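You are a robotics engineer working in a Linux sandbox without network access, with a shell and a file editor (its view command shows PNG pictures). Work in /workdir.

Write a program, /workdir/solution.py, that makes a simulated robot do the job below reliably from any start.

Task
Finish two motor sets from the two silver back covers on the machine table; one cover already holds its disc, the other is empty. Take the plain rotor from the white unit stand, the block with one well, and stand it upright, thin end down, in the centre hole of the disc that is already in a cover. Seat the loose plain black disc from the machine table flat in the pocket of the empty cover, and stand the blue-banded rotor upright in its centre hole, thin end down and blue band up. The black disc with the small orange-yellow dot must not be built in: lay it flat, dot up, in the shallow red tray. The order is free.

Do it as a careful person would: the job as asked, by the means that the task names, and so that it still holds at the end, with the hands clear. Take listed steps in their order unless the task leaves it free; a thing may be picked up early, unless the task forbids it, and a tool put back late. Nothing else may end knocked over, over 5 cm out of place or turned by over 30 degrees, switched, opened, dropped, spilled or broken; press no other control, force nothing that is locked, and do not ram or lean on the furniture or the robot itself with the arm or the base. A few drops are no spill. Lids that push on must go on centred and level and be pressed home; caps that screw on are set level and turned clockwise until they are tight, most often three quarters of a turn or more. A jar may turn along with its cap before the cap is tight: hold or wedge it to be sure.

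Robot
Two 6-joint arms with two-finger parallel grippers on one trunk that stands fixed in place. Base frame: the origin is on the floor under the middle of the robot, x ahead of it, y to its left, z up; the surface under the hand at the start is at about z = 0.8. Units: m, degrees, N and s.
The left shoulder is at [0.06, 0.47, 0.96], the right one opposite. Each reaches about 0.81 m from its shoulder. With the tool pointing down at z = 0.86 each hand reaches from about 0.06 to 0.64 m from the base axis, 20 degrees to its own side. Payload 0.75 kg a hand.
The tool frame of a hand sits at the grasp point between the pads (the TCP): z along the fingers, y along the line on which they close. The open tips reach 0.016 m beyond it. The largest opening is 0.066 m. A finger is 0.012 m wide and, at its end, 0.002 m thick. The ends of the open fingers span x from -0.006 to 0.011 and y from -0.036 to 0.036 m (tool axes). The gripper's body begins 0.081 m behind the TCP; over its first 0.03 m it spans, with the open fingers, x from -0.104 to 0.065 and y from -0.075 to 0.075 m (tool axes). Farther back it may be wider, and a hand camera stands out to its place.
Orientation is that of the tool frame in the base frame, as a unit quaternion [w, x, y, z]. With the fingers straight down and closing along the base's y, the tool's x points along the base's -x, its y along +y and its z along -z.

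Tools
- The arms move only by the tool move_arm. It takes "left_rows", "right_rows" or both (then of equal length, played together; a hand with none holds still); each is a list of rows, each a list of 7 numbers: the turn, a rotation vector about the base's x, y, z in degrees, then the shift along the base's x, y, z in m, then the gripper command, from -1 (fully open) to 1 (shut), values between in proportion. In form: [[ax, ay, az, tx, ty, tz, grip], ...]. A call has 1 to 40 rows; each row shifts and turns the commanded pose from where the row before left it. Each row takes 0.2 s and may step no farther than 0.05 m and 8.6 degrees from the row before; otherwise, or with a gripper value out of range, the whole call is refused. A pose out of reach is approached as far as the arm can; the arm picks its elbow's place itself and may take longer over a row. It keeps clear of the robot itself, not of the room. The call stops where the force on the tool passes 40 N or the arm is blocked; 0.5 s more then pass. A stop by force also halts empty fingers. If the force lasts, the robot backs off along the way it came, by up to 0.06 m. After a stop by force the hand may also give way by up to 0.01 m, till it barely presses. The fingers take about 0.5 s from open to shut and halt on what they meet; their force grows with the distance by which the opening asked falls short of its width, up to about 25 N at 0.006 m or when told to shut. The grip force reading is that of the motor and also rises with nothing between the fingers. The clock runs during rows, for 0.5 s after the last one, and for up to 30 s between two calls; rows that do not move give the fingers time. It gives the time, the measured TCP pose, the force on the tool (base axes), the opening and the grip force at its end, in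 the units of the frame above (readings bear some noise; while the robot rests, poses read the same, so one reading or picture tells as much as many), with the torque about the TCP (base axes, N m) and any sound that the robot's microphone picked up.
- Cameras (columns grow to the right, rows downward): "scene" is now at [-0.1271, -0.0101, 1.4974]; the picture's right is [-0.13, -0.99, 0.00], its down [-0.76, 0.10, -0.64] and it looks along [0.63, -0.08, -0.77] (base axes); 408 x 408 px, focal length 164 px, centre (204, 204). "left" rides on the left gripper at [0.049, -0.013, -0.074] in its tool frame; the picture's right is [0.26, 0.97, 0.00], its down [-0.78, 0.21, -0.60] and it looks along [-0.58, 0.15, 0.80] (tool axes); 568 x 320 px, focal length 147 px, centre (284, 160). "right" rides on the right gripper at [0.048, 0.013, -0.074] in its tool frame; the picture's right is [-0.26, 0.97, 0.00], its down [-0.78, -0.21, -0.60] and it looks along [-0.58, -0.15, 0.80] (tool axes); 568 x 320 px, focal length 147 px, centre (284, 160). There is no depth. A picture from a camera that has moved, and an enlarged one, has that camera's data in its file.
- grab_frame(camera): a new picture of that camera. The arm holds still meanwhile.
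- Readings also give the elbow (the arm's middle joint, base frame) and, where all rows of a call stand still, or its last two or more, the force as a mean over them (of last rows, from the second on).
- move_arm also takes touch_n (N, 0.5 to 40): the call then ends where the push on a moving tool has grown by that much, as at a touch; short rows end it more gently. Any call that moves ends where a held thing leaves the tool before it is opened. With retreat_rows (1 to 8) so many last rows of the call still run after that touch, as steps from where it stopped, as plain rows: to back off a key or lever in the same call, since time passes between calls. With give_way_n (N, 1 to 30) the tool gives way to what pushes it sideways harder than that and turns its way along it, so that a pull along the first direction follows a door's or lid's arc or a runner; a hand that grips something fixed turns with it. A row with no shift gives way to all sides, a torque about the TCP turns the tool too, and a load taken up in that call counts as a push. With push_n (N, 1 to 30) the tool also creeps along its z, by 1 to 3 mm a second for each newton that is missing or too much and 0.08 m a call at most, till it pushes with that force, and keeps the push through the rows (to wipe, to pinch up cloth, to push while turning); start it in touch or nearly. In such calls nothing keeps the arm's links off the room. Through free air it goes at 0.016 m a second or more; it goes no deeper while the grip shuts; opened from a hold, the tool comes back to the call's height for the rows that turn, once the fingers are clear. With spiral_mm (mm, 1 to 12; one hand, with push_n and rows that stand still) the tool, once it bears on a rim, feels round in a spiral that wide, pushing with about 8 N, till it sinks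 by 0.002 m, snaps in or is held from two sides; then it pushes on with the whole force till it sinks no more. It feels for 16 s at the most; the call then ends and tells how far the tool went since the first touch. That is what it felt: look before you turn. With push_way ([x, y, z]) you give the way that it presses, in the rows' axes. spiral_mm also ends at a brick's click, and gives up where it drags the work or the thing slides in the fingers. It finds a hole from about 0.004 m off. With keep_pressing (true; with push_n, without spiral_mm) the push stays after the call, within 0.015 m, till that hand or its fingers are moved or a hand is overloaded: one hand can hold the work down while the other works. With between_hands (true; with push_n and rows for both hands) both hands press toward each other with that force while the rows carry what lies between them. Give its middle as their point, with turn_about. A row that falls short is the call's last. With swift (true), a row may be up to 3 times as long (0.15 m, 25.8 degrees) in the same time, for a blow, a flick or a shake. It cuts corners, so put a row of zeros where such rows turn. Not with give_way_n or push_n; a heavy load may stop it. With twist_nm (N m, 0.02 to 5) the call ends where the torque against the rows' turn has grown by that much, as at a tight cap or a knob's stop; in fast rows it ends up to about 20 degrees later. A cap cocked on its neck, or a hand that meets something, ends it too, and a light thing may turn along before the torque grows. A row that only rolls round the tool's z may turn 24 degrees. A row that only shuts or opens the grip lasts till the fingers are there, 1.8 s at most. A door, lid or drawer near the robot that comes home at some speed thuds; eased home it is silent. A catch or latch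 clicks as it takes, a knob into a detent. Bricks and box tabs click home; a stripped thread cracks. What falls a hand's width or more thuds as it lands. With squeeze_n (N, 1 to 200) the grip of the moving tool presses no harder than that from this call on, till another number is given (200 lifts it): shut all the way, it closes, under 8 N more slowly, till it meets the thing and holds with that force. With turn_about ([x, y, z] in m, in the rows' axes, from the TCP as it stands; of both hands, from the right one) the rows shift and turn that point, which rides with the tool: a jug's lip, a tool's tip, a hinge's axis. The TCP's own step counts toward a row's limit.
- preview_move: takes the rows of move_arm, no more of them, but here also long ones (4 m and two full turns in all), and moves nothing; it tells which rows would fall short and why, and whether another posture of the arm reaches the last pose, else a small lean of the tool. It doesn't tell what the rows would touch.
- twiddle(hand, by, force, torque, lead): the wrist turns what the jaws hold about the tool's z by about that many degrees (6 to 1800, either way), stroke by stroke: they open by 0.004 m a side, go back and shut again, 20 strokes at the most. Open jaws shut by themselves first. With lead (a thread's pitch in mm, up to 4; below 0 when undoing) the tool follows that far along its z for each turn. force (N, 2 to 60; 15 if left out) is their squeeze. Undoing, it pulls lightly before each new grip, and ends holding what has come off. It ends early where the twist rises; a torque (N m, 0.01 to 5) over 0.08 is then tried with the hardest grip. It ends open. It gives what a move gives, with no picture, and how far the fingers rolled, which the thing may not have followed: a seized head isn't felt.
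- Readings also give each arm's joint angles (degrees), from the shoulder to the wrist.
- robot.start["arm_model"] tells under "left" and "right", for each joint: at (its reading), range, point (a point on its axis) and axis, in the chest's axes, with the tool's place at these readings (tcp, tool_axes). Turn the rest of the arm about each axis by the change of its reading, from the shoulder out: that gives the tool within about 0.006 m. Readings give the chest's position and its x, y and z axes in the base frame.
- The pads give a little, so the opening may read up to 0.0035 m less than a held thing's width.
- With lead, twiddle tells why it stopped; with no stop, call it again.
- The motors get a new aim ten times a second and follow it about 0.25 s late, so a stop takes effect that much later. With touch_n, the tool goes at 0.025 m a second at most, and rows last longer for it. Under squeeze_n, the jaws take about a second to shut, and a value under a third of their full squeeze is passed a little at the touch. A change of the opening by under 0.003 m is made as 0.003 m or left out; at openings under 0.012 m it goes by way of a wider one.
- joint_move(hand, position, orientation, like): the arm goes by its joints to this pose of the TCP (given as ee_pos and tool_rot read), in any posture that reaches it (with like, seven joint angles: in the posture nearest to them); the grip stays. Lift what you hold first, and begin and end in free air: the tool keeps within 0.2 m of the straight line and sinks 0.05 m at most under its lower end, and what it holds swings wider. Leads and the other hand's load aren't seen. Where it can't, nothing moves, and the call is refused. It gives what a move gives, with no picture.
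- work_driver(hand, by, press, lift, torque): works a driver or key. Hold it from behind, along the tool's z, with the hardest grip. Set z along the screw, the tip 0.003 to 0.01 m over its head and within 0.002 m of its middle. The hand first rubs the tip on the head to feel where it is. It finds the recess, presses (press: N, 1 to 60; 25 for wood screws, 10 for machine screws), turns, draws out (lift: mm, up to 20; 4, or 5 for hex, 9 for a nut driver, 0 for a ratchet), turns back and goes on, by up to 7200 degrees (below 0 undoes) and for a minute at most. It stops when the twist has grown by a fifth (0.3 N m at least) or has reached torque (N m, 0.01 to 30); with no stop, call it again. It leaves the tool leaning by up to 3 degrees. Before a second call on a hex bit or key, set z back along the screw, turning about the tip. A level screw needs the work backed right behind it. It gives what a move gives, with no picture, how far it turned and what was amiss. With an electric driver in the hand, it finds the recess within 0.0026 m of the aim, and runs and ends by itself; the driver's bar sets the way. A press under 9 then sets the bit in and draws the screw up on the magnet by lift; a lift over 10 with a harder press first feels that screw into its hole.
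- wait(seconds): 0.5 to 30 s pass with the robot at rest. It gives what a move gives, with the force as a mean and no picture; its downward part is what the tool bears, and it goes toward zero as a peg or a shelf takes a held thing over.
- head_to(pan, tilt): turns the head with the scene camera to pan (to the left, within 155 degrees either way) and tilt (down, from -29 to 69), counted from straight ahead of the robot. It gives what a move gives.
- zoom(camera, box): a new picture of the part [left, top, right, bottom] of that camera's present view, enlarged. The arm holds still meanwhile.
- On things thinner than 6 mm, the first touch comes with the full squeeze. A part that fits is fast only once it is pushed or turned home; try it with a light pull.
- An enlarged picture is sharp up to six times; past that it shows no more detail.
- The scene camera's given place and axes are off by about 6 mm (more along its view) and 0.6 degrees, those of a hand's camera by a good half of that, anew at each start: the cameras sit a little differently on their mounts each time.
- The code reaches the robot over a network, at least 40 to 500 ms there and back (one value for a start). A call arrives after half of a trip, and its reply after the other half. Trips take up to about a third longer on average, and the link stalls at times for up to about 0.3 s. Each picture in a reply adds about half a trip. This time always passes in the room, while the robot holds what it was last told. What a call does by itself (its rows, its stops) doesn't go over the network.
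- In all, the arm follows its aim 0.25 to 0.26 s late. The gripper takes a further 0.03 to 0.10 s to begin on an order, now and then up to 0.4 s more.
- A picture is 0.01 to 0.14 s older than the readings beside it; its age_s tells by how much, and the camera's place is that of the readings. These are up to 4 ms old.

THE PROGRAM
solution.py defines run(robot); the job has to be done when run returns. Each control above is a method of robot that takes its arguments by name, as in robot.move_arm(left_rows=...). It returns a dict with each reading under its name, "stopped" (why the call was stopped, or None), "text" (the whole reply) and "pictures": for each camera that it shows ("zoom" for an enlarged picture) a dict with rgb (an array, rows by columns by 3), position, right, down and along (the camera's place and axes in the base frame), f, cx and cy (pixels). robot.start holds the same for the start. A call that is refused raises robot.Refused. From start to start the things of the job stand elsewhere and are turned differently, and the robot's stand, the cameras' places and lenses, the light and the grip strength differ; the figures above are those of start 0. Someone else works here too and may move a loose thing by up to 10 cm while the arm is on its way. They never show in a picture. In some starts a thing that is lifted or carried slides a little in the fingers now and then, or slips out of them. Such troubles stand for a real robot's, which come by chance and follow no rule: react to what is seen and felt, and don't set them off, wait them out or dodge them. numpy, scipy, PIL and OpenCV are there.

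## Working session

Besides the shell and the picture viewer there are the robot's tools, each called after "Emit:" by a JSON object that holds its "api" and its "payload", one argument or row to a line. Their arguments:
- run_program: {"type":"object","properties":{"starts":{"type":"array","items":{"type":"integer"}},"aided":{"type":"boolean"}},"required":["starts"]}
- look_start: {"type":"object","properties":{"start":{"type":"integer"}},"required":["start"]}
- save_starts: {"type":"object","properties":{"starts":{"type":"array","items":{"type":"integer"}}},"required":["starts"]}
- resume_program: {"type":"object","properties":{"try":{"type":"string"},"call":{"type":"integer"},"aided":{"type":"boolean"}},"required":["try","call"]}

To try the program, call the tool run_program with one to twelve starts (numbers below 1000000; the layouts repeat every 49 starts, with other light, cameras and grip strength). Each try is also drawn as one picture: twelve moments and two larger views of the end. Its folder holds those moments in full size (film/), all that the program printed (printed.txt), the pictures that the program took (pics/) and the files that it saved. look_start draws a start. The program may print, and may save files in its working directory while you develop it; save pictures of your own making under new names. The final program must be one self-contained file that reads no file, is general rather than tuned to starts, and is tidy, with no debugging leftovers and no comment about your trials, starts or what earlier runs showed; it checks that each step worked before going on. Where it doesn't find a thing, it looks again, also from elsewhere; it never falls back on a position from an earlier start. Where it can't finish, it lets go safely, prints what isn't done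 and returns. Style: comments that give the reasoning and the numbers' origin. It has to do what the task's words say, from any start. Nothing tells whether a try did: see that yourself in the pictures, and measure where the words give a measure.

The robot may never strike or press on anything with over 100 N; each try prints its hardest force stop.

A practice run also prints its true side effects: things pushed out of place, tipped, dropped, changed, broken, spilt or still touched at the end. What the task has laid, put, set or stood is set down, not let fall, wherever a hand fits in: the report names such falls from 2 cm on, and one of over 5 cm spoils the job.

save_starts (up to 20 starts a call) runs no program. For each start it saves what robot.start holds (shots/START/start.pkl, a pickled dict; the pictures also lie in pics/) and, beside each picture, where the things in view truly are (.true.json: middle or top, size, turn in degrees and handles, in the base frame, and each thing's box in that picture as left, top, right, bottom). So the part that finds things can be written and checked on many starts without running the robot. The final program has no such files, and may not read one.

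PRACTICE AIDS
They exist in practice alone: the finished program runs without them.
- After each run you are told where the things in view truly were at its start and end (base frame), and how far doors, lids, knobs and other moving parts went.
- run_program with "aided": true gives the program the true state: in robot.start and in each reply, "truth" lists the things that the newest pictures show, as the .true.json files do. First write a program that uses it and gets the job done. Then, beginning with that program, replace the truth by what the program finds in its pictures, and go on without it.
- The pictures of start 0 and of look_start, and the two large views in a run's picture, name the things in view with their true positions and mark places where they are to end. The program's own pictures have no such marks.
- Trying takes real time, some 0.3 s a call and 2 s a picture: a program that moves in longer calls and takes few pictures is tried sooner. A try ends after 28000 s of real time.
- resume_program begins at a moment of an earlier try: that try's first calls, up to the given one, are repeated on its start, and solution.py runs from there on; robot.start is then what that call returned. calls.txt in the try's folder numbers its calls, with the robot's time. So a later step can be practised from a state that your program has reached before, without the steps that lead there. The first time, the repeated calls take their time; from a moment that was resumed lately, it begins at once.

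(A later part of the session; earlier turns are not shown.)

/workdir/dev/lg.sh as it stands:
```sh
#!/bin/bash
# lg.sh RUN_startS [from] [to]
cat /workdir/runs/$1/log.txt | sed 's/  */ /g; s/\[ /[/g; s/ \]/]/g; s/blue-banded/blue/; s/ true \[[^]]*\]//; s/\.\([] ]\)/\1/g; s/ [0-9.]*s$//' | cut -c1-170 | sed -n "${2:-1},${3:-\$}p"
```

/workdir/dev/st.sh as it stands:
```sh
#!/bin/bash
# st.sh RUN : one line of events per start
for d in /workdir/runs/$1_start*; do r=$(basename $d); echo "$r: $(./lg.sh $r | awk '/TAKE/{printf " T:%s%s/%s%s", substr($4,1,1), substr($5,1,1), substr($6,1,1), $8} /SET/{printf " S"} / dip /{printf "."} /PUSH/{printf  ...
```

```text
truly, at the start (base frame, m): rotor middle [0.527, 0.015, 0.912], turned -90.0 degrees; inertia disc bore top [0.465, 0.18, 0.798], turned -102.0 degrees; inertia disc middle [0.361, -0.124, 0.804], turned -177.0 degrees; back cover pocket top [0.493, -0.156, 0.813], turned -45.0 degrees; blue banded rotor middle [0.505, -0.303, 0.82], turned -90.0 degrees; inertia disc bore top [0.361, -0.124, 0.785], turned 6.0 degrees; test disc middle [0.386, 0.077, 0.806], turned -63.0 degrees; red reject tray top [0.76, -0.339, 0.803], turned -2.0 degrees; back cover middle [0.493, -0.156, 0.812], turned -43.0 degrees; white unit stand middle [0.527, 0.015, 0.834], turned -90.0 degrees; top drawer middle [0.486, 0.576, 0.637], slid to 0.0 (shut 0.0, open 0.34); bench scale middle [0.46, -0.5, 0.809], turned -90.0 degrees; index button middle [0.622, 0.4, 0.839], slid to -0.0 (shut 0.0, open 0.004); green rack middle [0.645, -0.04, 0.811], turned -90.0 degrees; bench scale tare button middle [0.374, -0.555, 0.819], slid to -0.0 (shut 0.0, open 0.002)
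truly, at the end (base frame, m): rotor middle [0.466, 0.179, 0.88], turned -106.0 degrees; inertia disc bore top [0.466, 0.18, 0.798], turned -102.0 degrees; inertia disc middle [0.494, -0.156, 0.817], turned -178.0 degrees; back cover pocket top [0.494, -0.156, 0.813], turned -45.0 degrees; blue banded rotor middle [0.495, -0.155, 0.88], turned 68.0 degrees; inertia disc bore top [0.494, -0.156, 0.798], turned 5.0 degrees; test disc middle [0.735, -0.338, 0.81], turned -141.0 degrees; red reject tray top [0.76, -0.339, 0.803], turned -2.0 degrees; bench scale tare button middle [0.374, -0.555, 0.819], slid to -0.0 (shut 0.0, open 0.002); bench scale middle [0.46, -0.5, 0.809], turned -90.0 degrees; gauge measure button middle [0.395, -0.718, 0.842], slid to -0.0 (shut 0.0, open 0.004); index button middle [0.622, 0.4, 0.839], slid to -0.0 (shut 0.0, open 0.004); inertia disc middle [0.466, 0.18, 0.817], turned -90.0 degrees; back cover middle [0.465, 0.18, 0.812], turned -90.0 degrees; arbor press ram middle [0.71, -0.5, 1.123], slid to 0.0 (shut 0.0, open 0.039); back cover middle [0.494, -0.156, 0.812], turned -43.0 degrees
truly, parts that move: top drawer slides from 0 (shut) to 340 (open) mm: 0 at the start, 0 to 0 on the way, 0 at the end; index button slides from 0 (shut) to 4 (open) mm: -0 at the start, -0 to -0 on the way, -0 at the end; bench scale tare button slides from 0 (shut) to 2 (open) mm: -0 at the start, -0 to -0 on the way, -0 at the end; gauge measure button slides from 0 (shut) to 4 (open) mm: -0 at the start, -0 to -0 on the way, -0 at the end; gauge probe slides from 0 (shut) to 60 (open) mm: -0 at the start, -0 to -0 on the way, -0 at the end; arbor press ram slides from 0 (shut) to 39 (open) mm: 0 at the start, 0 to 0 on the way, 0 at the end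; back button slides from 0 (shut) to 4 (open) mm: -0 at the start, -0 to -0 on the way, -0 at the end; press button slides from 0 (shut) to 4 (open) mm: -0 at the start, -0 to -0 on the way, -0 at the end

start 248: the program ran to its end; ended at 301 s after 165 calls; force stops 0; side effects: none; picture: runs/066_start248/film.png
truly, at the start (base frame, m): rotor middle [0.477, 0.015, 0.912], turned -90.0 degrees; inertia disc bore top [0.415, 0.18, 0.798], turned -102.0 degrees; inertia disc middle [0.307, -0.188, 0.804], turned 151.0 degrees; back cover pocket top [0.446, -0.104, 0.813], turned -78.0 degrees; blue banded rotor middle [0.455, -0.303, 0.82], turned -90.0 degrees; inertia disc bore top [0.307, -0.188, 0.785], turned -26.0 degrees; test disc middle [0.305, 0.024, 0.806], turned 13.0 degrees; red reject tray top [0.646, -0.343, 0.803], turned 179.0 degrees; arbor press ram middle [0.66, -0.5, 1.123], slid to 0.0 (shut 0.0, open 0.039); bench scale middle [0.41, -0.5, 0.809], turned -90.0 degrees; bench scale tare button middle [0.324, -0.555, 0.819], slid to -0.0 (shut 0.0, open 0.002); arbor press lever middle [0.666, -0.545, 1.228], turned to -0.0 degrees (shut 0.0, open 90.0); red reject tray middle [0.646, -0.343, 0.815], turned 179.0 degrees; back cover middle [0.446, -0.104, 0.812], turned -76.0 degrees; gauge measure button middle [0.345, -0.718, 0.842], slid to -0.0 (shut 0.0, open 0.004); top drawer middle [0.436, 0.576, 0.637], slid to 0.0 (shut 0.0, open 0.34)
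truly, at the end (base frame, m): rotor middle [0.417, 0.18, 0.88], turned -92.0 degrees; inertia disc bore top [0.416, 0.179, 0.798], turned -103.0 degrees; inertia disc middle [0.448, -0.104, 0.817], turned 148.0 degrees; back cover pocket top [0.446, -0.104, 0.813], turned -78.0 degrees; blue banded rotor middle [0.447, -0.104, 0.88], turned 24.0 degrees; inertia disc bore top [0.448, -0.104, 0.798], turned -29.0 degrees; test disc middle [0.624, -0.342, 0.81], turned -30.0 degrees; red reject tray top [0.646, -0.343, 0.803], turned 179.0 degrees; bench scale tare button middle [0.324, -0.555, 0.819], slid to -0.0 (shut 0.0, open 0.002); bench scale middle [0.41, -0.5, 0.809], turned -90.0 degrees; gauge measure button middle [0.345, -0.718, 0.842], slid to -0.0 (shut 0.0, open 0.004); inertia disc middle [0.416, 0.179, 0.817], turned -91.0 degrees; arbor press ram middle [0.66, -0.5, 1.123], slid to 0.0 (shut 0.0, open 0.039); back cover middle [0.416, 0.18, 0.812], turned -90.0 degrees; gauge probe middle [0.4, -0.794, 0.955], slid to -0.0 (shut 0.0, open 0.06); arbor press lever middle [0.666, -0.545, 1.228], turned to -0.0 degrees (shut 0.0, open 90.0)
truly, parts that move: arbor press ram slides from 0 (shut) to 39 (open) mm: 0 at the start, 0 to 0 on the way, 0 at the end; bench scale tare button slides from 0 (shut) to 2 (open) mm: -0 at the start, -0 to -0 on the way, -0 at the end; arbor press lever turns from 0 (shut) to 90 (open) degrees: -0 at the start, -0 to -0 on the way, -0 at the end; gauge measure button slides from 0 (shut) to 4 (open) mm: -0 at the start, -0 to -0 on the way, -0 at the end; top drawer slides from 0 (shut) to 340 (open) mm: 0 at the start, 0 to 0 on the way, 0 at the end; gauge probe slides from 0 (shut) to 60 (open) mm: -0 at the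 start, -0 to -0 on the way, -0 at the end; index button slides from 0 (shut) to 4 (open) mm: -0 at the start, -0 to -0 on the way, -0 at the end; back button slides from 0 (shut) to 4 (open) mm: -0 at the start, -0 to -0 on the way, -0 at the end
the right camera does not show the blue-banded rotor where it should be

start 249: the program ran to its end; ended at 391 s after 231 calls; force stops 0; side effects: none; picture: runs/066_start249/film.png
truly, at the start (base frame, m): rotor middle [0.477, 0.065, 0.912], turned -90.0 degrees; inertia disc bore top [0.415, 0.23, 0.798], turned -102.0 degrees; inertia disc middle [0.341, -0.171, 0.804], turned 126.0 degrees; back cover pocket top [0.479, -0.053, 0.813], turned 0.0 degrees; blue banded rotor middle [0.455, -0.253, 0.82], turned -90.0 degrees; inertia disc bore top [0.341, -0.171, 0.785], turned -51.0 degrees; test disc middle [0.337, -0.071, 0.806], turned 155.0 degrees; red reject tray top [0.709, -0.223, 0.803], turned -33.0 degrees; back cover middle [0.479, -0.053, 0.812], turned 2.0 degrees; white unit stand middle [0.477, 0.065, 0.834], turned -90.0 degrees; bench scale middle [0.41, -0.45, 0.809], turned -90.0 degrees; top drawer middle [0.436, 0.626, 0.637], slid to 0.0 (shut 0.0, open 0.34); bench scale tare button middle [0.324, -0.505, 0.819], slid to -0.0 (shut 0.0, open 0.002); green rack middle [0.595, 0.01, 0.811], turned -90.0 degrees; arbor press ram middle [0.66, -0.45, 1.123], slid to 0.0 (shut 0.0, open 0.039)
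truly, at the end (base frame, m): rotor middle [0.416, 0.229, 0.88], turned -92.0 degrees; inertia disc bore top [0.416, 0.229, 0.798], turned -102.0 degrees; inertia disc middle [0.48, -0.051, 0.817], turned 142.0 degrees; back cover pocket top [0.479, -0.051, 0.813], turned -2.0 degrees; blue banded rotor middle [0.48, -0.05, 0.88], turned -123.0 degrees; inertia disc bore top [0.48, -0.051, 0.798], turned -35.0 degrees; test disc middle [0.695, -0.242, 0.81], turned -159.0 degrees; red reject tray top [0.709, -0.223, 0.803], turned -33.0 degrees; bench scale tare button middle [0.324, -0.505, 0.819], slid to -0.0 (shut 0.0, open 0.002); bench scale middle [0.41, -0.45, 0.809], turned -90.0 degrees; gauge measure button middle [0.345, -0.668, 0.842], slid to -0.0 (shut 0.0, open 0.004); inertia disc middle [0.416, 0.229, 0.817], turned -90.0 degrees; back cover middle [0.415, 0.23, 0.812], turned -90.0 degrees; gauge probe middle [0.4, -0.744, 0.955], slid to -0.0 (shut 0.0, open 0.06); arbor press ram middle [0.66, -0.45, 1.123], slid to 0.0 (shut 0.0, open 0.039); arbor press lever middle [0.666, -0.495, 1.228], turned to -0.0 degrees (shut 0.0, open 90.0)
truly, parts that move: top drawer slides from 0 (shut) to 340 (open) mm: 0 at the start, 0 to 0 on the way, 0 at the end; bench scale tare button slides from 0 (shut) to 2 (open) mm: -0 at the start, -0 to -0 on the way, -0 at the end; arbor press ram slides from 0 (shut) to 39 (open) mm: 0 at the start, 0 to 0 on the way, 0 at the end; gauge measure button slides from 0 (shut) to 4 (open) mm: -0 at the start, -0 to -0 on the way, -0 at the end; gauge probe slides from 0 (shut) to 60 (open) mm: -0 at the start, -0 to -0 on the way, -0 at the end; arbor press lever turns from 0 (shut) to 90 (open) degrees: -0 at the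 start, -0 to -0 on the way, -0 at the end; gauge air valve turns from 0 (shut) to 90 (open) degrees: 0 at the start, 0 to 0 on the way, 0 at the end; index button slides from 0 (shut) to 4 (open) mm: -0 at the start, -0 to -0 on the way, -0 at the end
the right arm stopped: stopped in row 8 (right hand): the held thing left the tool; the commanded pose is now the measured one
the plain disc is not in the fingers, which read 0 mm
the right arm stopped: stopped in row 12 (right hand): the held thing left the tool; the commanded pose is now the measured one
the plain disc is not in the fingers, which read 0 mm
the right arm stopped: stopped in row 14 (right hand): the held thing left the tool; the commanded pose is now the measured one
the blue-banded rotor is not in the fingers, which read 0 mm

start 250: the program ran to its end; ended at 315 s after 207 calls; force stops 0; side effects: none; picture: runs/066_start250/film.png
truly, at the start (base frame, m): rotor middle [0.527, 0.015, 0.912], turned -90.0 degrees; inertia disc bore top [0.465, 0.18, 0.798], turned -102.0 degrees; inertia disc middle [0.352, -0.256, 0.804], turned -44.0 degrees; back cover pocket top [0.52, -0.155, 0.813], turned 84.0 degrees; blue banded rotor middle [0.505, -0.302, 0.82], turned -90.0 degrees; inertia disc bore top [0.352, -0.256, 0.785], turned 139.0 degrees; test disc middle [0.419, -0.114, 0.806], turned -130.0 degrees; red reject tray top [0.72, -0.264, 0.803], turned 16.0 degrees; bench scale middle [0.46, -0.5, 0.809], turned -90.0 degrees; index button middle [0.622, 0.4, 0.839], slid to -0.0 (shut 0.0, open 0.004); bench scale tare button middle [0.374, -0.555, 0.819], slid to -0.0 (shut 0.0, open 0.002); top drawer middle [0.486, 0.576, 0.637], slid to 0.0 (shut 0.0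, open 0.34); back cover middle [0.52, -0.155, 0.812], turned 86.0 degrees; arbor press ram middle [0.71, -0.5, 1.123], slid to 0.0 (shut 0.0, open 0.039); back button middle [0.622, 0.35, 0.839], slid to -0.0 (shut 0.0, open 0.004); arbor press lever middle [0.716, -0.545, 1.228], turned to -0.0 degrees (shut 0.0, open 90.0)
truly, at the end (base frame, m): rotor middle [0.467, 0.179, 0.88], turned -108.0 degrees; inertia disc bore top [0.466, 0.179, 0.798], turned -102.0 degrees; inertia disc middle [0.521, -0.155, 0.817], turned -21.0 degrees; back cover pocket top [0.521, -0.156, 0.813], turned 86.0 degrees; blue banded rotor middle [0.522, -0.156, 0.88], turned -96.0 degrees; inertia disc bore top [0.521, -0.155, 0.798], turned 162.0 degrees; test disc middle [0.719, -0.265, 0.81], turned -119.0 degrees; red reject tray top [0.72, -0.264, 0.803], turned 16.0 degrees; bench scale tare button middle [0.374, -0.555, 0.819], slid to -0.0 (shut 0.0, open 0.002); bench scale middle [0.46, -0.5, 0.809], turned -90.0 degrees; gauge measure button middle [0.395, -0.718, 0.842], slid to -0.0 (shut 0.0, open 0.004); index button middle [0.622, 0.4, 0.839], slid to -0.0 (shut 0.0, open 0.004); back button middle [0.622, 0.35, 0.839], slid to -0.0 (shut 0.0, open 0.004); inertia disc middle [0.466, 0.179, 0.817], turned -90.0 degrees; back cover middle [0.466, 0.18, 0.812], turned -90.0 degrees; gauge probe middle [0.45, -0.794, 0.955], slid to -0.0 (shut 0.0, open 0.06)
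truly, parts that move: index button slides from 0 (shut) to 4 (open) mm: -0 at the start, -0 to -0 on the way, -0 at the end; bench scale tare button slides from 0 (shut) to 2 (open) mm: -0 at the start, -0 to -0 on the way, -0 at the end; top drawer slides from 0 (shut) to 340 (open) mm: 0 at the start, 0 to 0 on the way, 0 at the end; arbor press ram slides from 0 (shut) to 39 (open) mm: 0 at the start, 0 to 0 on the way, 0 at the end; back button slides from 0 (shut) to 4 (open) mm: -0 at the start, -0 to -0 on the way, -0 at the end; arbor press lever turns from 0 (shut) to 90 (open) degrees: -0 at the start, -0 to -0 on the way, -0 at the end; gauge measure button slides from 0 (shut) to 4 (open) mm: -0 at the start, -0 to -0 on the way, -0 at the end; gauge probe slides from 0 (shut) to 60 (open) mm: -0 at the start, -0 to -0 on the way, -0 at the end
the right arm stopped: stopped in row 9 (right hand): the held thing left the tool; the commanded pose is now the measured one
the plain disc is not in the fingers, which read 0 mm
the right arm stopped: stopped in row 8 (right hand): the held thing left the tool; the commanded pose is now the measured one
the plain disc is not in the fingers, which read 0 mm

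start 251: the program ran to its end; ended at 476 s after 230 calls; force stops 1, the hardest at 40 N; side effects: none; picture: runs/066_start251/film.png
truly, at the start (base frame, m): rotor middle [0.477, 0.065, 0.912], turned -90.0 degrees; inertia disc bore top [0.415, 0.23, 0.798], turned -102.0 degrees; inertia disc middle [0.33, -0.059, 0.804], turned 14.0 degrees; back cover pocket top [0.453, -0.163, 0.813], turned 14.0 degrees; blue banded rotor middle [0.455, -0.253, 0.82], turned -90.0 degrees; inertia disc bore top [0.33, -0.059, 0.785], turned -163.0 degrees; test disc middle [0.328, 0.056, 0.806], turned -58.0 degrees; red reject tray top [0.687, -0.192, 0.803], turned 2.0 degrees; back cover middle [0.453, -0.163, 0.812], turned 16.0 degrees; bench scale middle [0.41, -0.45, 0.809], turned -90.0 degrees; index button middle [0.572, 0.45, 0.839], slid to -0.0 (shut 0.0, open 0.004); bench scale tare button middle [0.324, -0.505, 0.819], slid to -0.0 (shut 0.0, open 0.002); top drawer middle [0.436, 0.626, 0.637], slid to 0.0 (shut 0.0, open 0.34); arbor press ram middle [0.66, -0.45, 1.123], slid to 0.0 (shut 0.0, open 0.039); white unit stand middle [0.477, 0.065, 0.834], turned -90.0 degrees; back button middle [0.572, 0.4, 0.839], slid to -0.0 (shut 0.0, open 0.004)
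truly, at the end (base frame, m): rotor middle [0.416, 0.229, 0.88], turned -91.0 degrees; inertia disc bore top [0.415, 0.23, 0.798], turned -102.0 degrees; inertia disc middle [0.454, -0.162, 0.817], turned -4.0 degrees; back cover pocket top [0.454, -0.163, 0.813], turned 14.0 degrees; blue banded rotor middle [0.454, -0.163, 0.88], turned 84.0 degrees; inertia disc bore top [0.454, -0.162, 0.798], turned 179.0 degrees; test disc middle [0.664, -0.193, 0.81], turned -155.0 degrees; red reject tray top [0.687, -0.192, 0.803], turned 2.0 degrees; bench scale tare button middle [0.324, -0.505, 0.819], slid to -0.0 (shut 0.0, open 0.002); bench scale middle [0.41, -0.45, 0.809], turned -90.0 degrees; gauge measure button middle [0.345, -0.668, 0.842], slid to -0.0 (shut 0.0, open 0.004); index button middle [0.572, 0.45, 0.839], slid to -0.0 (shut 0.0, open 0.004); gauge probe middle [0.4, -0.744, 0.955], slid to -0.0 (shut 0.0, open 0.06); inertia disc middle [0.415, 0.23, 0.817], turned -90.0 degrees; back button middle [0.572, 0.4, 0.839], slid to -0.0 (shut 0.0, open 0.004); back cover middle [0.415, 0.23, 0.812], turned -90.0 degrees
truly, parts that move: index button slides from 0 (shut) to 4 (open) mm: -0 at the start, -0 to -0 on the way, -0 at the end; bench scale tare button slides from 0 (shut) to 2 (open) mm: -0 at the start, -0 to -0 on the way, -0 at the end; top drawer slides from 0 (shut) to 340 (open) mm: 0 at the start, 0 to 0 on the way, 0 at the end; arbor press ram slides from 0 (shut) to 39 (open) mm: 0 at the start, 0 to 0 on the way, 0 at the end; back button slides from 0 (shut) to 4 (open) mm: -0 at the start, -0 to -0 on the way, -0 at the end; gauge measure button slides from 0 (shut) to 4 (open) mm: -0 at the start, -0 to -0 on the way, -0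 at the end; gauge probe slides from 0 (shut) to 60 (open) mm: -0 at the start, -0 to -0 on the way, -0 at the end; red emergency stop slides from 0 (shut) to 8 (open) mm: 0 at the start, 0 to 0 on the way, 0 at the end
the right arm stopped: stopped in row 22 (right hand): the held thing left the tool; the commanded pose is now the measured one
the dotted disc is not in the fingers, which read 0 mm
the right arm stopped: stopped in row 6 (right hand): the held thing left the tool; the commanded pose is now the measured one
the dotted disc is not in the fingers, which read 0 mm
the right arm stopped: stopped in row 13 (right hand): the force on the tool passed its limit at 40 N (the readings are from after the stop); the commanded pose is now the measured one
```

```bash
cd /workdir/dev; ./st.sh 066; ./lg.sh 066_start251 | grep -v " v[0-9][0-9][0-9] " | cut -c1-175 | sed -n 55,130p
```

```text
066_start231:  | T:pr/l50 S.. T:pd/r5 S.. T:dd/r25 S. T:br/r65 Sd... |
066_start232:  | T:pr/l50 S.. T:pd/r5 ! | T:pd/r15 S... T:dd/r25 S. T:br/r60 Sd.. |
066_start233:  | T:pr/l45 S.. T:pd/r5 S. T:dd/r25 S.. T:br/r60 Sd.. |
066_start234:  | T:pr/l45 S.. T:pd/r5 S... T:dd/r45 S. T:br/r55 Sd.. |
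066_start235:  | T:pr/l50 S.. T:pd/r5 S. T:dd/r35 S ! ! | T:dd/r35 S. T:br/r60 Sd.. |
066_start245:  | T:pr/l50 S INHAND ! S INHAND... | T:pd/r15 S. T:dd/r15 S. T:br/r60 Sd... |
066_start246:  | T:pr/l50 S.. T:pd/r5 S. T:dd/r35 ! | T:dd/r35 S.. T:br/r55 Sd.. |
066_start247:  | T:pr/l50 S... T:pd/r15 S. T:dd/r35 S. T:br/r65 Sd.. |
066_start248:  | T:pr/l50 S.. T:pd/r5 S. T:dd/r15 S. T:br/r60 ! | T:br/r65 Sd.. |
066_start249:  | T:pr/l45 S.... T:pd/r15 S ! ! | T:pd/r15 S ! ! | T:pd/r5 S. T:dd/r35 S. T:br/r60 Sd ! ! | T:br/r65 Sd.. |
066_start250:  | T:pr/l50 S... T:pd/r5 S ! ! | T:pd/r15 S ! ! | T:pd/r15 S. T:dd/r35 S.. T:br/r55 Sd.. |
066_start251:  | T:pr/l45 S...... T:pd/r15 S. T:dd/r35 S ! ! | T:dd/r35 S ! ! | T:dd/r25 S ! S. | T:br/r55 Sd.. |
 168.6 c76 travel right to [455.2 -164.6 875.5] miss [-1.4 -1.4 -3.4 -0.6 0.4 -0.1] q [38.3 25.7 92.4 -0.7 47.7 -7.9] zero [-1.4 -0.5 0.6 3.2 -0.7 -1.5]
 174.3 c81 line miss [1 -0.7 1.4 0 -0.2] F [-3 -3 -4] over -3.0
 178.0 c84 edge miss [-0.6 0.7 -0.9 -0.3 0.6] F [4 3 -5]
 179.8 c85 edge miss [-0.1 0.3 -0.5 -0.2 0.5] F [3 4 -3]
 181.6 c86 dip miss [0.4 0.6 1.8 -0.4 0.7] F [-2 -2 -4]
 183.3 c87 jaws 66 -> 66.0
 186.8 c88 line miss [0.7 1.3 1.1 0.1 -0.2] F [-2 -3 -3] over -3.8
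 186.8 c91 seat True [0.6 1.4 22]
 186.8 c91 TAKE dotted disc right lean 35
 192.0 c92 jaws 66 -> 66.0
 197.4 c93 travel right to [326.4 54.8 883.8] miss [0.1 0.8 -0.9 -0.5 -0.3 -0.1] q [73.6 39.3 72.1 -39.5 52.6 72.6] zero [-1.4 -0.5 0.6 3.4 -0.8 -1.6]
 197.4 c93 fingers right True [0.4 3.6 3.4 -0 0.1 0]
 202.9 c97 line miss [0.6 -0.5 0.9 -0.1 -0.2] F [-2 -8 -2] over -2.5
 206.2 c99 line miss [0.5 1.1 -0.4 0.3 -0.1] F [2 7 -2] over -2.4
 208.8 c101 edge miss [-1.1 0.4 0.1 0.2 0.7] F [-3 -10 -2]
 210.6 c102 jaws 0 -> 59.3
 210.6 c103 taken; grip error [-0.6 -0.1 0.6 0.5 0.6 0]
 210.6 c103 SET dotted disc
 215.4 c104 line miss [-0.3 -0.4 0.6 0.1 0] F [1 7 -3] over -1.7
 215.4 c105 relieved q [73.1 40.9 73.8 -39.2 49.6 74.6] over -1.7 limit 10.7
 222.8 c106 PRINT the right arm stopped: stopped in row 22 (right hand): the held thing left the tool; the commanded pose is now the measured one
 222.8 c106 PRINT the dotted disc is not in the fingers, which read 0 mm
 224.6 c107 jaws 14 -> 13.9
 232.6 c108 travel right to [330 -440 1040] miss [0.4 0.2 -2.9 -0.3 0.4 -0.3] q [7.7 -15.5 110.9 -3.1 85.9 7.8] zero [-1.1 -0.4 0.4 2.9 -0.8 -1]
 232.6 c108 fingers right True [0.3 3.6 3.4 -0 0.1 0.1]
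 232.6 c108 fingers left True [1.1 3.9 -1.9 -0 0.2 0.1]
 232.6 c117 find dotted disc Disc err [4.6 0.9 -0.2] tilt 0.2/0
 232.6 c117 STOCK done [1, 1, 0, 0]
 232.6 c117 TAKE dotted disc right lean 35
 248.0 c118 jaws 66 -> 65.5
 260.4 c120 travel right to [582.8 -67.9 905.9] miss [-2.2 -2.3 -4.2 -0.5 0.3 0.2] q [45.7 52.5 43.5 -30.2 61.9 53.6] zero [-1.1 -0.4 0.4 2.9 -0.8 -1]
 260.4 c120 fingers right True [0.3 3.6 3.4 -0 0.1 0.1]
 264.0 c122 line miss [-2.9 -1.8 -6.6 -0.7 0.7] F [-5 -5 -4] over -1.5
 266.8 c124 edge miss [0.4 -0.9 -0.4 -0.2 -0.1] F [14 14 0]
 269.0 c125 line miss [-1.5 -0.5 -2.8 -0.3 0.3] F [-5 -5 -4] over -1.5
 271.8 c127 edge miss [1 0.4 2.8 0.2 0.1] F [14 16 0]
 273.6 c128 edge miss [0.5 0.4 1.2 0.3 0.1] F [15 16 -1]
 275.4 c129 edge miss [0.7 0.1 -0.2 0.4 0.5] F [16 17 -1]
 277.2 c130 jaws 0 -> 59.3
 277.2 c131 taken; grip error [0.6 -0 0.1 0.4 0.7 0]
 277.2 c131 SET dotted disc
 280.7 c132 PRINT the right arm stopped: stopped in row 6 (right hand): the held thing left the tool; the commanded pose is now the measured one
 280.7 c132 PRINT the dotted disc is not in the fingers, which read 0 mm
 282.5 c133 jaws 14 -> 13.9
 291.5 c134 travel right to [330 -440 1040] miss [0.1 0.9 -3.2 0 0.4 -0.1] q [7.6 -15.6 111 -2.8 85.8 7.5] zero [-1.1 -0.4 0.4 2.9 -0.8 -1]
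 291.5 c134 fingers right True [0.3 3.6 3.4 -0 0.1 0.1]
 291.5 c134 fingers left True [1.1 3.9 -1.9 0 0.2 0.1]
 291.5 c143 find dotted disc Disc err [4.4 0.9 -0] tilt 0.3/0
 291.5 c143 STOCK done [1, 1, 0, 0]
 291.5 c143 TAKE dotted disc right lean 25
 307.9 c144 jaws 66 -> 66.0
 321.8 c146 travel right to [586.8 -71.5 906.4] miss [-1.3 -1.2 -2.6 -0.2 0.2 0] q [35 57.2 30.7 8.6 71 -27] zero [-1.1 -0.4 0.4 2.9 -0.8 -1]
 321.8 c146 fingers right True [0.3 3.6 3.4 -0 0.1 0.1]
 326.4 c149 line miss [-3.6 -0.8 -7.3 -0.3 0.8] F [12 7 -1] over -1.3
 329.1 c151 edge miss [0.5 -0.4 2.7 -0.2 -0.1] F [-2 -2 -1]
 331.5 c152 line miss [-2 0.1 -4.6 -0.2 0.6] F [26 19 2] over -1.3
 334.2 c154 edge miss [0.1 -0.3 1.8 -0.3 0.1] F [-18 -12 -3]
 336.0 c155 edge miss [-0.3 -0.6 1 -0.4 0.2] F [-8 -5 -2]
 337.9 c156 edge miss [-0.2 -0.8 -0.2 -0.4 0.1] F [-15 -11 -3]
 339.7 c157 jaws 0 -> 59.2
 339.7 c158 taken; grip error [-1.1 0.1 0.3 -0 0.7 -0]
 339.7 c158 SET dotted disc
 342.8 c159 line miss [-1.4 -0.3 -1.6 -0.1 0.4] F [18 12 -3] over -0.4
 342.8 c160 relieved q [35 59.6 35.2 9.2 65.7 -31.3] over -0.3 limit 10.7
 347.4 c161 PRINT the right arm stopped: stopped in row 13 (right hand): the force on the tool passed its limit at 40 N (the readings are from after the stop); the comman
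 347.4 c161 SET dotted disc
 347.4 c162 relieved q [35 56 34.3 9.2 66 -31.4] over -0.4 limit 10.7
 352.2 c163 travel right to [666.1 -193.7 868.4] miss [-1.1 -0.6 -7.2 -0.2 0.3 -0.1] q [27.1 58.2 36.8 -8.2 62.2 13.7] zero [-1.2 -0.4 0.3 2.9 -0.7 -1.2]
 356.1 c166 line miss [0.2 -0.3 -0.9 -0.1 0] F [19 10 -3] over -0.3
 358.8 c168 edge miss [0.2 0.5 1.9 -0.1 0.1] F [-16 -8 -6]
 360.8 c169 dip miss [-0.6 -0.1 1.6 -0.4 0.7] F [4 2 -4]
 362.6 c170 jaws 66 -> 66.0
 366.3 c171 line miss [1.1 1.7 8.4 0.6 -0.7] F [15 8 3] over -1.4
 379.6 c174 travel right to [330 -440 1040] miss [-0.3 0.3 -1 -0 0.4 0.2] q [7.6 -16 110.9 -2.9 86.1 7.3] zero [-1.2 -0.2 0.2 2.9 -0.6 -1.1]
 379.6 c174 fingers right True [0.2 3.7 3.4 0 0.2 0.1]
 379.6 c174 fingers left True [1.1 3.9 -1.9 0 0.2 0.1]
```

```bash
cd /workdir/dev; cat sl.sh; ./sl.sh ../runs/066_* | cut -c1-200; ./lg.sh 066_start250 | grep -v " v[0-9][0-9][0-9] " | cut -c1-175 | sed -n 36,80p
```

```text
#!/bin/bash
for d in "$@"; do r=$(basename $d); [ -f $d/log.txt ] && ./lg.sh $r | awk -v r=$r '/TAKE/{n=$4" "$5} /taken/{t=$1;m=""} / line miss| travel |relieved| edge | dip /{m=m substr($3,1,1)} /left the tool|has slid|not in the fingers/{ if($1!=last && ($0 ~ /left the tool|has slid/ || prev !~ /provoked|left the tool/)) {print r, n, "dt", $1-t, m, $9,$10,$11; last=$1}} {prev=$0}'; done | cut -c1-100
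066_start235 dotted disc dt 6.9 lr in row 5
066_start249 plain disc dt 3.1  in row 8
066_start249 plain disc dt 3.6  in row 12
066_start249 blue rotor dt 12.3 llr in row 14
066_start250 plain disc dt 7.2 lr in row 9
066_start250 plain disc dt 6.8 lr in row 8
066_start251 dotted disc dt 12.2 lr in row 22
066_start251 dotted disc dt 3.5  in row 6
 94.6 c48 travel left to [330 440 1040] miss [-0.9 -1.8 0.9 -0.1 0.6 -0.2] q [6.9 -15.6 109.6 -2 85.5 6.3] zero [-0.3 -0.5 1.1 2.1 0.5 0.1]
 94.6 c48 TAKE plain disc right lean 5
 96.0 c49 jaws 66 -> 65.9
 100.6 c50 travel right to [340.7 -256.7 883.5] miss [-0.3 0.1 0.4 0.1 -0.1 -0.1] q [37.5 5.4 119.1 -0.6 50.4 6.5] zero [0 0 0 0 0 0]
 100.6 c50 fingers right True [-1.2 -1.8 0.5 0.1 -0.1 0.1]
 103.9 c54 line miss [0.3 0.1 -0.2 -0.1 -0] F [0 1 -2] over -5.6
 106.0 c56 line miss [-0.7 0.2 -0.8 -0.1 0.1] F [-1 -2 -4] over -5.5
 107.8 c58 edge miss [0.1 0.2 1.3 0.1 -0.1] F [0 2 -2]
 109.2 c59 edge miss [-1.1 -1.1 -1.3 -0.3 0.3] F [-5 -3 -4]
 110.7 c60 edge miss [0.3 -0.8 -0.4 -0.3 0.2] F [5 4 -4]
 112.1 c61 jaws 0 -> 59.4
 112.1 c62 taken; grip error [-0.1 0.1 -0.4 -0.5 -0.1 -0]
 112.1 c62 SET plain disc
 115.9 c63 line miss [1.4 -0.1 1.7 0.1 -0.1] F [9 6 -1] over -5.2
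 115.9 c64 relieved q [35.2 10.1 117.5 1.5 48.4 4.7] over -5.2 limit 10.7
 119.3 c65 PRINT the right arm stopped: stopped in row 9 (right hand): the held thing left the tool; the commanded pose is now the measured one
 119.3 c65 PRINT the plain disc is not in the fingers, which read 0 mm
 120.7 c66 jaws 14 -> 14.0
 125.9 c67 travel right to [330 -440 1040] miss [-0.7 0.2 0.1 0.3 0.5 0.1] q [5.1 -15.6 109.6 2.1 86.9 3.6] zero [1 -0.4 1.2 -1.7 -1 2.3]
 125.9 c67 fingers right True [-1 -2 0.5 -0 -0.2 0.1]
 125.9 c67 fingers left True [-2.4 8.4 4.6 -0.1 -0.1 -0.1]
 125.9 c76 find plain disc Disc err [-4.7 0.2 0.5] tilt 0.0/0
 125.9 c76 STOCK done [1, 0, 0, 0]
 125.9 c76 TAKE plain disc right lean 15
 131.1 c77 jaws 66 -> 65.9
 136.1 c78 travel right to [392.4 -227.9 884.2] miss [-1.1 -2.2 -2.8 -0.6 0.3 0.1] q [39.6 12.5 110.4 -11.8 47.3 46.3] zero [1.1 -0.4 1.2 -1.7 -1 2.4]
 136.1 c78 fingers right True [-1 -2 0.5 -0 -0.2 0.1]
 139.5 c83 line miss [0.4 -0.1 0.2 -0.1 -0.2] F [-1 -1 -2] over -5.0
 141.7 c85 line miss [-0.5 -0.9 0.2 0.1 -0.1] F [-3 -3 -3] over -5.0
 143.5 c87 edge miss [0.4 0.5 -1.6 0.3 -0.2] F [4 3 -1]
 144.9 c88 edge miss [0.5 0.4 2.2 0.3 -0.2] F [-3 -3 -2]
 146.3 c89 edge miss [-1.4 0.6 -0.1 0 0.1] F [-2 -2 -3]
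 147.8 c90 edge miss [-0.1 0.7 0.3 -0.1 -0.2] F [0 1 1]
 149.2 c91 jaws 0 -> 58.3
 149.2 c92 taken; grip error [-0.3 0 0.4 -0.1 -0.6 -0]
 149.2 c92 SET plain disc
 152.7 c93 line miss [-0 1.1 -0.2 0.3 -0] F [0 0 -3] over -4.5
 152.7 c95 FACEUP True
 152.7 c95 relieved q [39.3 15.5 112 -12 42.4 48.1] over -4.5 limit 10.7
 156.0 c96 PRINT the right arm stopped: stopped in row 8 (right hand): the held thing left the tool; the commanded pose is now the measured one
 156.0 c96 PRINT the plain disc is not in the fingers, which read 0 mm
 157.4 c97 jaws 14 -> 14.0
 162.6 c98 travel right to [330 -440 1040] miss [1.4 -1 -0.7 0.1 0.3 -0] q [4.6 -15.5 109.7 2.5 86.5 2.7] zero [1.4 -0.3 1.1 -2.3 -1.1 3.2]
 162.6 c98 fingers right True [-1 -2.1 0.5 -0.1 -0.2 0.1]
 162.6 c98 fingers left True [-2.4 8.4 4.6 -0.1 -0.1 -0.1]
```

```bash
cd /workdir/dev; cat parts/50_arm.py
```

```text
# ---------------------------------------------------------------- one arm

class Arm:
    """Where the tool truly is, and how to bring it somewhere in spite of the joints' friction.

    The joints read wrong by a fixed angle each (zero), the tool lies a little off even then
    (wander), and the camera sits a little off its place (mount). All three are in the belief.
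    """

    # Friction holds a joint until the command leads it by this much, either way. The
    # shoulder's grows with its torque.
    PLAY = np.array([0.14, 0.45, 0.42, 0.18, 0.24, 0.2]) * DEG
    PLAY_PER_NM = np.array([0, 0.12, 0, 0.1, 0, 0]) * DEG
    # How far a joint sinks under a load's torque, and under the arm's own, which is mostly balanced.
    GIVE_PER_NM = np.array([0, 0.38, 0.2, 0.8, 0.5, 0.5]) * DEG
    OWN_GIVE_PER_NM = np.array([0, 0.19, 0.06, 0.8, 0.45, 0]) * DEG
    # A rotor is near the payload. Above about 11.3 N m (as Chain.torques counts them) the
    # shoulder still holds and sinks, but no longer rises.
    SHOULDER_LIMIT = 10.7
    # Below this reading of the elbow, the friction of shoulder and elbow (4 and 2 N m) reads as
    # over 40 N if they pull opposite ways. So an idle one leans the other's way, by this much of
    # its play; the elbow's play is no more than the doubt in its aim.
    STRAIGHT, LEAN = 46 * DEG, np.array([0.6, 2.0])
    # A joint that is moved at all sticks again about this far from where it should.
    SCATTER = np.array([0.06, 0.11, 0.12, 0.2, 0.2, 0.18]) * DEG
    # Spreads, from the errors that the task states: 2 to 6 degrees at the tool, most of it
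    # in the roll of the forearm; 3 mm (more along its view) and 0.3 degrees at the camera.
    ZERO = np.array([1.5, 1.0, 1.2, 3.5, 1.5, 1.5]) * DEG
    WANDER, MOUNT = spreads(1.2, 0.5), spreads((3, 3, 5), 0.3)

    def __init__(self, robot, belief, side):
        self.robot, self.belief, self.side = robot, belief, side
        self.chain = Chain(robot.start, side)
        self.keys = [(side, "zero"), (side, "wander"), (side, "mount")]
        for key, sigma in zip(self.keys, (self.ZERO, self.WANDER, self.MOUNT)):
            belief.reset(key, sigma)
        self.read_pose = self.reading(robot.start)
        self.mount = inverse(self.read_pose) @ View(robot.start["pictures"][side]).read_pose
        self.friction, self.limit = np.ones(6), self.SHOULDER_LIMIT
        self.grip, self.held, self.held_width = -1.0, None, 0.0
        self.borne = 1.0        # the share of the held thing's weight that the arm takes
        self.note(robot.start)
        self.take_over()

    def take_over(self):
        """At the start and after a stop the command counts from the measured pose, though the arm
        has already sunk: by about 0.7 of its sag, as friction bears the rest."""
        sag = twist_between(self.read_pose, self.chain.pose(self.aim(self.joints)))
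        self.command, self.bias = self.read_pose, -0.7 * self.as_bias(sag)

    def as_bias(self, twist):
        """The bias of the command is a shift, and a turn in the tool's own axes."""
        return np.r_[twist[:3], twist[3:] @ self.read_pose[:3, :3]]

    def reading(self, reply):
        w, x, y, z = reply[self.side + "_tool_rot"]
        return frame(reply[self.side + "_ee_pos"], Rotation.from_quat([x, y, z, w]).as_matrix())

    def note(self, reply):
        self.rounded = np.radians(reply[self.side + "_joint angles"])[Chain.JOINTS]
        self.opening = reply[self.side + "_gripper_width"]
        self.note_pose(self.reading(reply))

    def note_pose(self, pose):
        travel = np.linalg.norm(twist_between(self.read_pose, pose) * [1, 1, 1, 0.2, 0.2, 0.2])
        self.belief.fade(self.keys[1], np.exp(-travel / 0.25), self.WANDER)
        # The joints are reported to 0.1 degrees, which is a millimetre at the tool; the pose,
        # good to 0.1 mm and 0.07 degrees, supplies the finer part.
        rough, jacobian = self.chain.jacobian(self.rounded)
        spread = np.diag(spreads(0.1, 0.07) ** 2) / (0.03 * DEG) ** 2
        finer = jacobian.T @ np.linalg.solve(jacobian @ jacobian.T + spread, twist_between(rough, pose))
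        self.joints, self.read_pose = self.rounded + finer, pose

    def tool_at(self, joints):
        return nudged(self.chain.pose(joints + self.belief[self.keys[0]]), self.belief[self.keys[1]])

    @property
    def tool(self):
        return self.tool_at(self.joints)

    @property
    def camera_in_tool(self):
        return corrected(self.mount, self.belief[self.keys[2]])

    def in_range(self, joints, leeway=0.0):
        low, high = self.chain.roomy.T
        return ((joints > low - leeway) & (joints < high + leeway)).all()

    def joints_for(self, goal, leeway=0.0):
        """The readings at which the tool truly is at the goal, or None if there are none."""
        joints = self.chain.solve(nudged(goal, -self.belief[self.keys[1]]))
        if joints is None:
            return None
        joints = joints - self.belief[self.keys[0]]
        return joints if self.in_range(joints, leeway) else None

    def torques(self, joints, thing=None):
        thing = thing or self.held
        return self.chain.torques(joints, self.borne * thing.shape.MASS if thing else 0.0)

    def overload(self, joints, thing=None):
        """By how much the shoulder is too weak to rise here with a thing (or with what it holds)."""
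        return sum(self.torques(joints, thing))[1] - self.limit

    def can_go(self, joints, onward):
        return onward[1] >= joints[1] or self.overload(joints) < 0

    def aim(self, joints, way=0.0):
        """The command that holds the joints at these readings, or draws them along a way."""
        own, load = self.torques(joints)
        sag = self.OWN_GIVE_PER_NM * own + self.GIVE_PER_NM * load
        return joints - sag + way * self.friction * (self.PLAY + self.PLAY_PER_NM * np.abs(own + load))

    def send(self, aims):
        """Command these joint angles, a row each."""
        rows = []
        for aim in aims:
            goal = shifted(self.chain.pose(aim), self.bias[:3]) @ frame(axes=rot(self.bias[3:]))
            step = twist_between(self.command, goal)
            parts = int(max(np.linalg.norm(step[:3]) / 0.048, np.linalg.norm(step[3:]) / (8.3 * DEG))) + 1
            rows += [[*(step[3:] / parts / DEG).tolist(), *(step[:3] / parts).tolist(), self.grip]] * parts
            self.command = goal
        for first in range(0, len(rows), 40):
            reply = self.robot.move_arm(**{self.side + "_rows": rows[first:first + 40]})
            self.note(reply)
            if reply["stopped"]:
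                self.take_over()
                raise Trouble(f"the {self.side} arm stopped: {reply['stopped']}")

    def staggered(self, path):
        """Where shoulder and straight elbow would turn opposite ways, the one that raises the hand goes first."""
        steps, result = np.diff(path, axis=0), [path[0]]
        opposed = (steps[:, 1] * steps[:, 2] < 0) & (np.minimum(path[:-1, 2], path[1:, 2]) < self.STRAIGHT)
        raising = opposed * np.where(steps[:, 1] < 0, 1, 2)
        for joint, rows in itertools.groupby(range(len(steps)), raising.__getitem__):
            stretch, first = path[1:][list(rows)], np.arange(6) == joint
            if joint:
                stretch = np.vstack([np.where(first, stretch, result[-1]), np.where(first, stretch[-1], stretch)])
            result += list(stretch)
        return np.array(result)

    def follow(self, path, free=True):
        """Go through these joint readings; free means that the hand touches nothing.

        Each joint's command leads it by its play and its sag. At the end the lead is taken
        back, or the joint would creep on. What is still missing then corrects the lead.
        """
        path = np.vstack([self.joints, path])
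        path = self.staggered(path) if free else path
        ways = np.tanh(np.diff(path, axis=0) / (0.01 * DEG))
        aims, last = [], None
        for before, joints, lead in zip(path, path[1:], ways.copy()):
            is_straight = free and min(before[2], joints[2]) < self.STRAIGHT
            if is_straight:
                lead[1:3] += self.LEAN * (1 - np.abs(lead[1:3])) * lead[2:0:-1]
            if last is None:    # take up the play first
                aims.append(self.aim(before, 0.8 * lead))
            elif is_straight and np.abs(lead - last)[1:3].max() > 1:    # slowly, as the shoulder trails
                aims += [self.aim(before, between) for between in np.linspace(last, lead, 5)]
            aims.append(self.aim(joints, lead))
            last = lead
        self.send([*aims, aims[-1], self.aim(path[-1])])
        short = (path[-1] - self.joints) * np.abs(ways[-1])
        if short[1] < -1.5 * DEG and self.overload(self.joints) > -1.5:     # it stalls sooner than thought
            self.limit += min(0, self.overload(self.joints) - 0.4)
        elif free:
            if np.abs(path[-1] - path[0]).max() < 2 * DEG:  # the sag is unchanged, so doubt the friction too
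                play = np.abs(aims[-1] - self.aim(path[-1])) + 0.1 * DEG
                self.friction = np.clip(self.friction + 0.25 * ways[-1] * short / play, 0.7, 1.4)
                short = 0.6 * short
            self.bias = self.bias + self.as_bias(self.chain.jacobian(self.joints)[1] @ (0.7 * short))
            self.bias = np.clip(self.bias, -spreads((25, 25, 45), 6), spreads(25, 6))

    def miss(self, joints, part, goal):
        """What a part (a frame in the tool) lacks of a goal, as a twist, and its Jacobian.

        Discs and rotors are round, so a turn about the part's z does not count as a miss.
        """
        tool, jacobian = self.tool_at(joints), self.chain.jacobian(joints + self.belief[self.keys[0]])[1]
        pose = tool @ part
        jacobian[:3] += np.cross(jacobian[3:].T, pose[:3, 3] - tool[:3, 3]).T
        return np.r_[goal[:3, 3] - pose[:3, 3], np.cross(pose[:3, 2], goal[:3, 2])], jacobian

    def step_by(self, chosen, error, jacobian, tolerance):
        """The step of some joints that best removes an error, and what it is expected to leave."""
        error, rates = error / tolerance, jacobian * chosen / tolerance[:, None]
        step = np.linalg.solve(rates.T @ rates + np.eye(6) / (3 * DEG) ** 2, rates.T @ error)
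        return step, ((error - rates @ step) ** 2).sum() + ((rates * self.SCATTER) ** 2).sum()

    def line(self, part, goal, step=10 * MM, tolerance=spreads(0.1, (0.1, 0.1, 3)), free=True):
        """Bring a part straight to a goal. Where the shoulder cannot rise, the hand swings
        round the part's axis, which lets the elbow do the lifting."""
        start = self.tool @ part
        twist = self.miss(self.joints, part, goal)[0]
        count = int(max(np.linalg.norm(twist[:3]) / step, np.linalg.norm(twist[3:]) / (3 * DEG))) + 1
        path = [self.joints]
        for k in range(count):
            waypoint = nudged(start, twist * (k + 1) / count)
            for chosen in (1, 1, 1, 1, 1, 1), (1, 0, 1, 1, 1, 1):
                joints = path[-1]
                for _ in range(3):
                    joints = joints + self.step_by(chosen, *self.miss(joints, part, waypoint), tolerance)[0]
                if self.can_go(path[-1], joints):
                    break
            if not self.in_range(joints, 10 * DEG):
                raise Trouble(f"the {self.side} arm does not reach")
            path.append(joints)
        self.follow(path[1:], free)

    def shift(self, shift, **options):
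        part = upright_at(self.tool)
        self.line(part, shifted(self.tool @ part, shift), **options)

    def drag(self, shift):
        """Slide the held thing over the table, which bears most of its weight."""
        self.borne = 0.3
        try:
            self.shift(shift, step=5 * MM, free=False)
        finally:
            self.borne = 1.0

    def edge_toward(self, part, goal, tolerance):
        """A small move, by those joints whose help is worth more than their scatter."""
        miss = self.miss(self.joints, part, goal)
        options = [self.step_by(chosen, *miss, tolerance) for chosen in itertools.product((0, 1), repeat=6)][1:]
        ends = (self.joints + step for step, _ in sorted(options, key=lambda option: option[1]))
        self.follow([next(end for end in ends if self.can_go(self.joints, end))])

    def settle(self, part, goal, tolerance, tries=6):
        """Correct until a part is within the tolerance of its goal; whether it is."""
        for count in range(tries + 1):
            error = self.miss(self.joints, part, goal)[0] / tolerance
            if max(np.hypot(*error[:2]), np.abs(error[2:]).max()) < 1:
                return True
            if count < tries:
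                self.edge_toward(part, goal, tolerance)
        return False

    def arc(self, part):
        """How a part moves for each unit that the shoulder alone raises it."""
        rates = self.miss(self.joints, part, self.tool)[1][:3, 1]
        return rates / rates[2]

    def dip(self, part, goal):
        """Lower a part to a goal's height by the shoulder alone, on its known arc.

        Two joints never break free together, and the part would stray by 2 mm on the way.
        """
        error, jacobian = self.miss(self.joints, part, goal)
        self.follow([self.joints + np.eye(6)[1] * max(error[2] / jacobian[2, 1], 0.1 * DEG)], free=False)

    def set_jaws(self, opening):
        """Open to a width, or shut with 0. The command is linear from 66 mm to nothing."""
        self.grip = float(np.clip(1 - opening / (33 * MM), -1, 1))
        self.send([self.aim(self.joints)] * 4)
```

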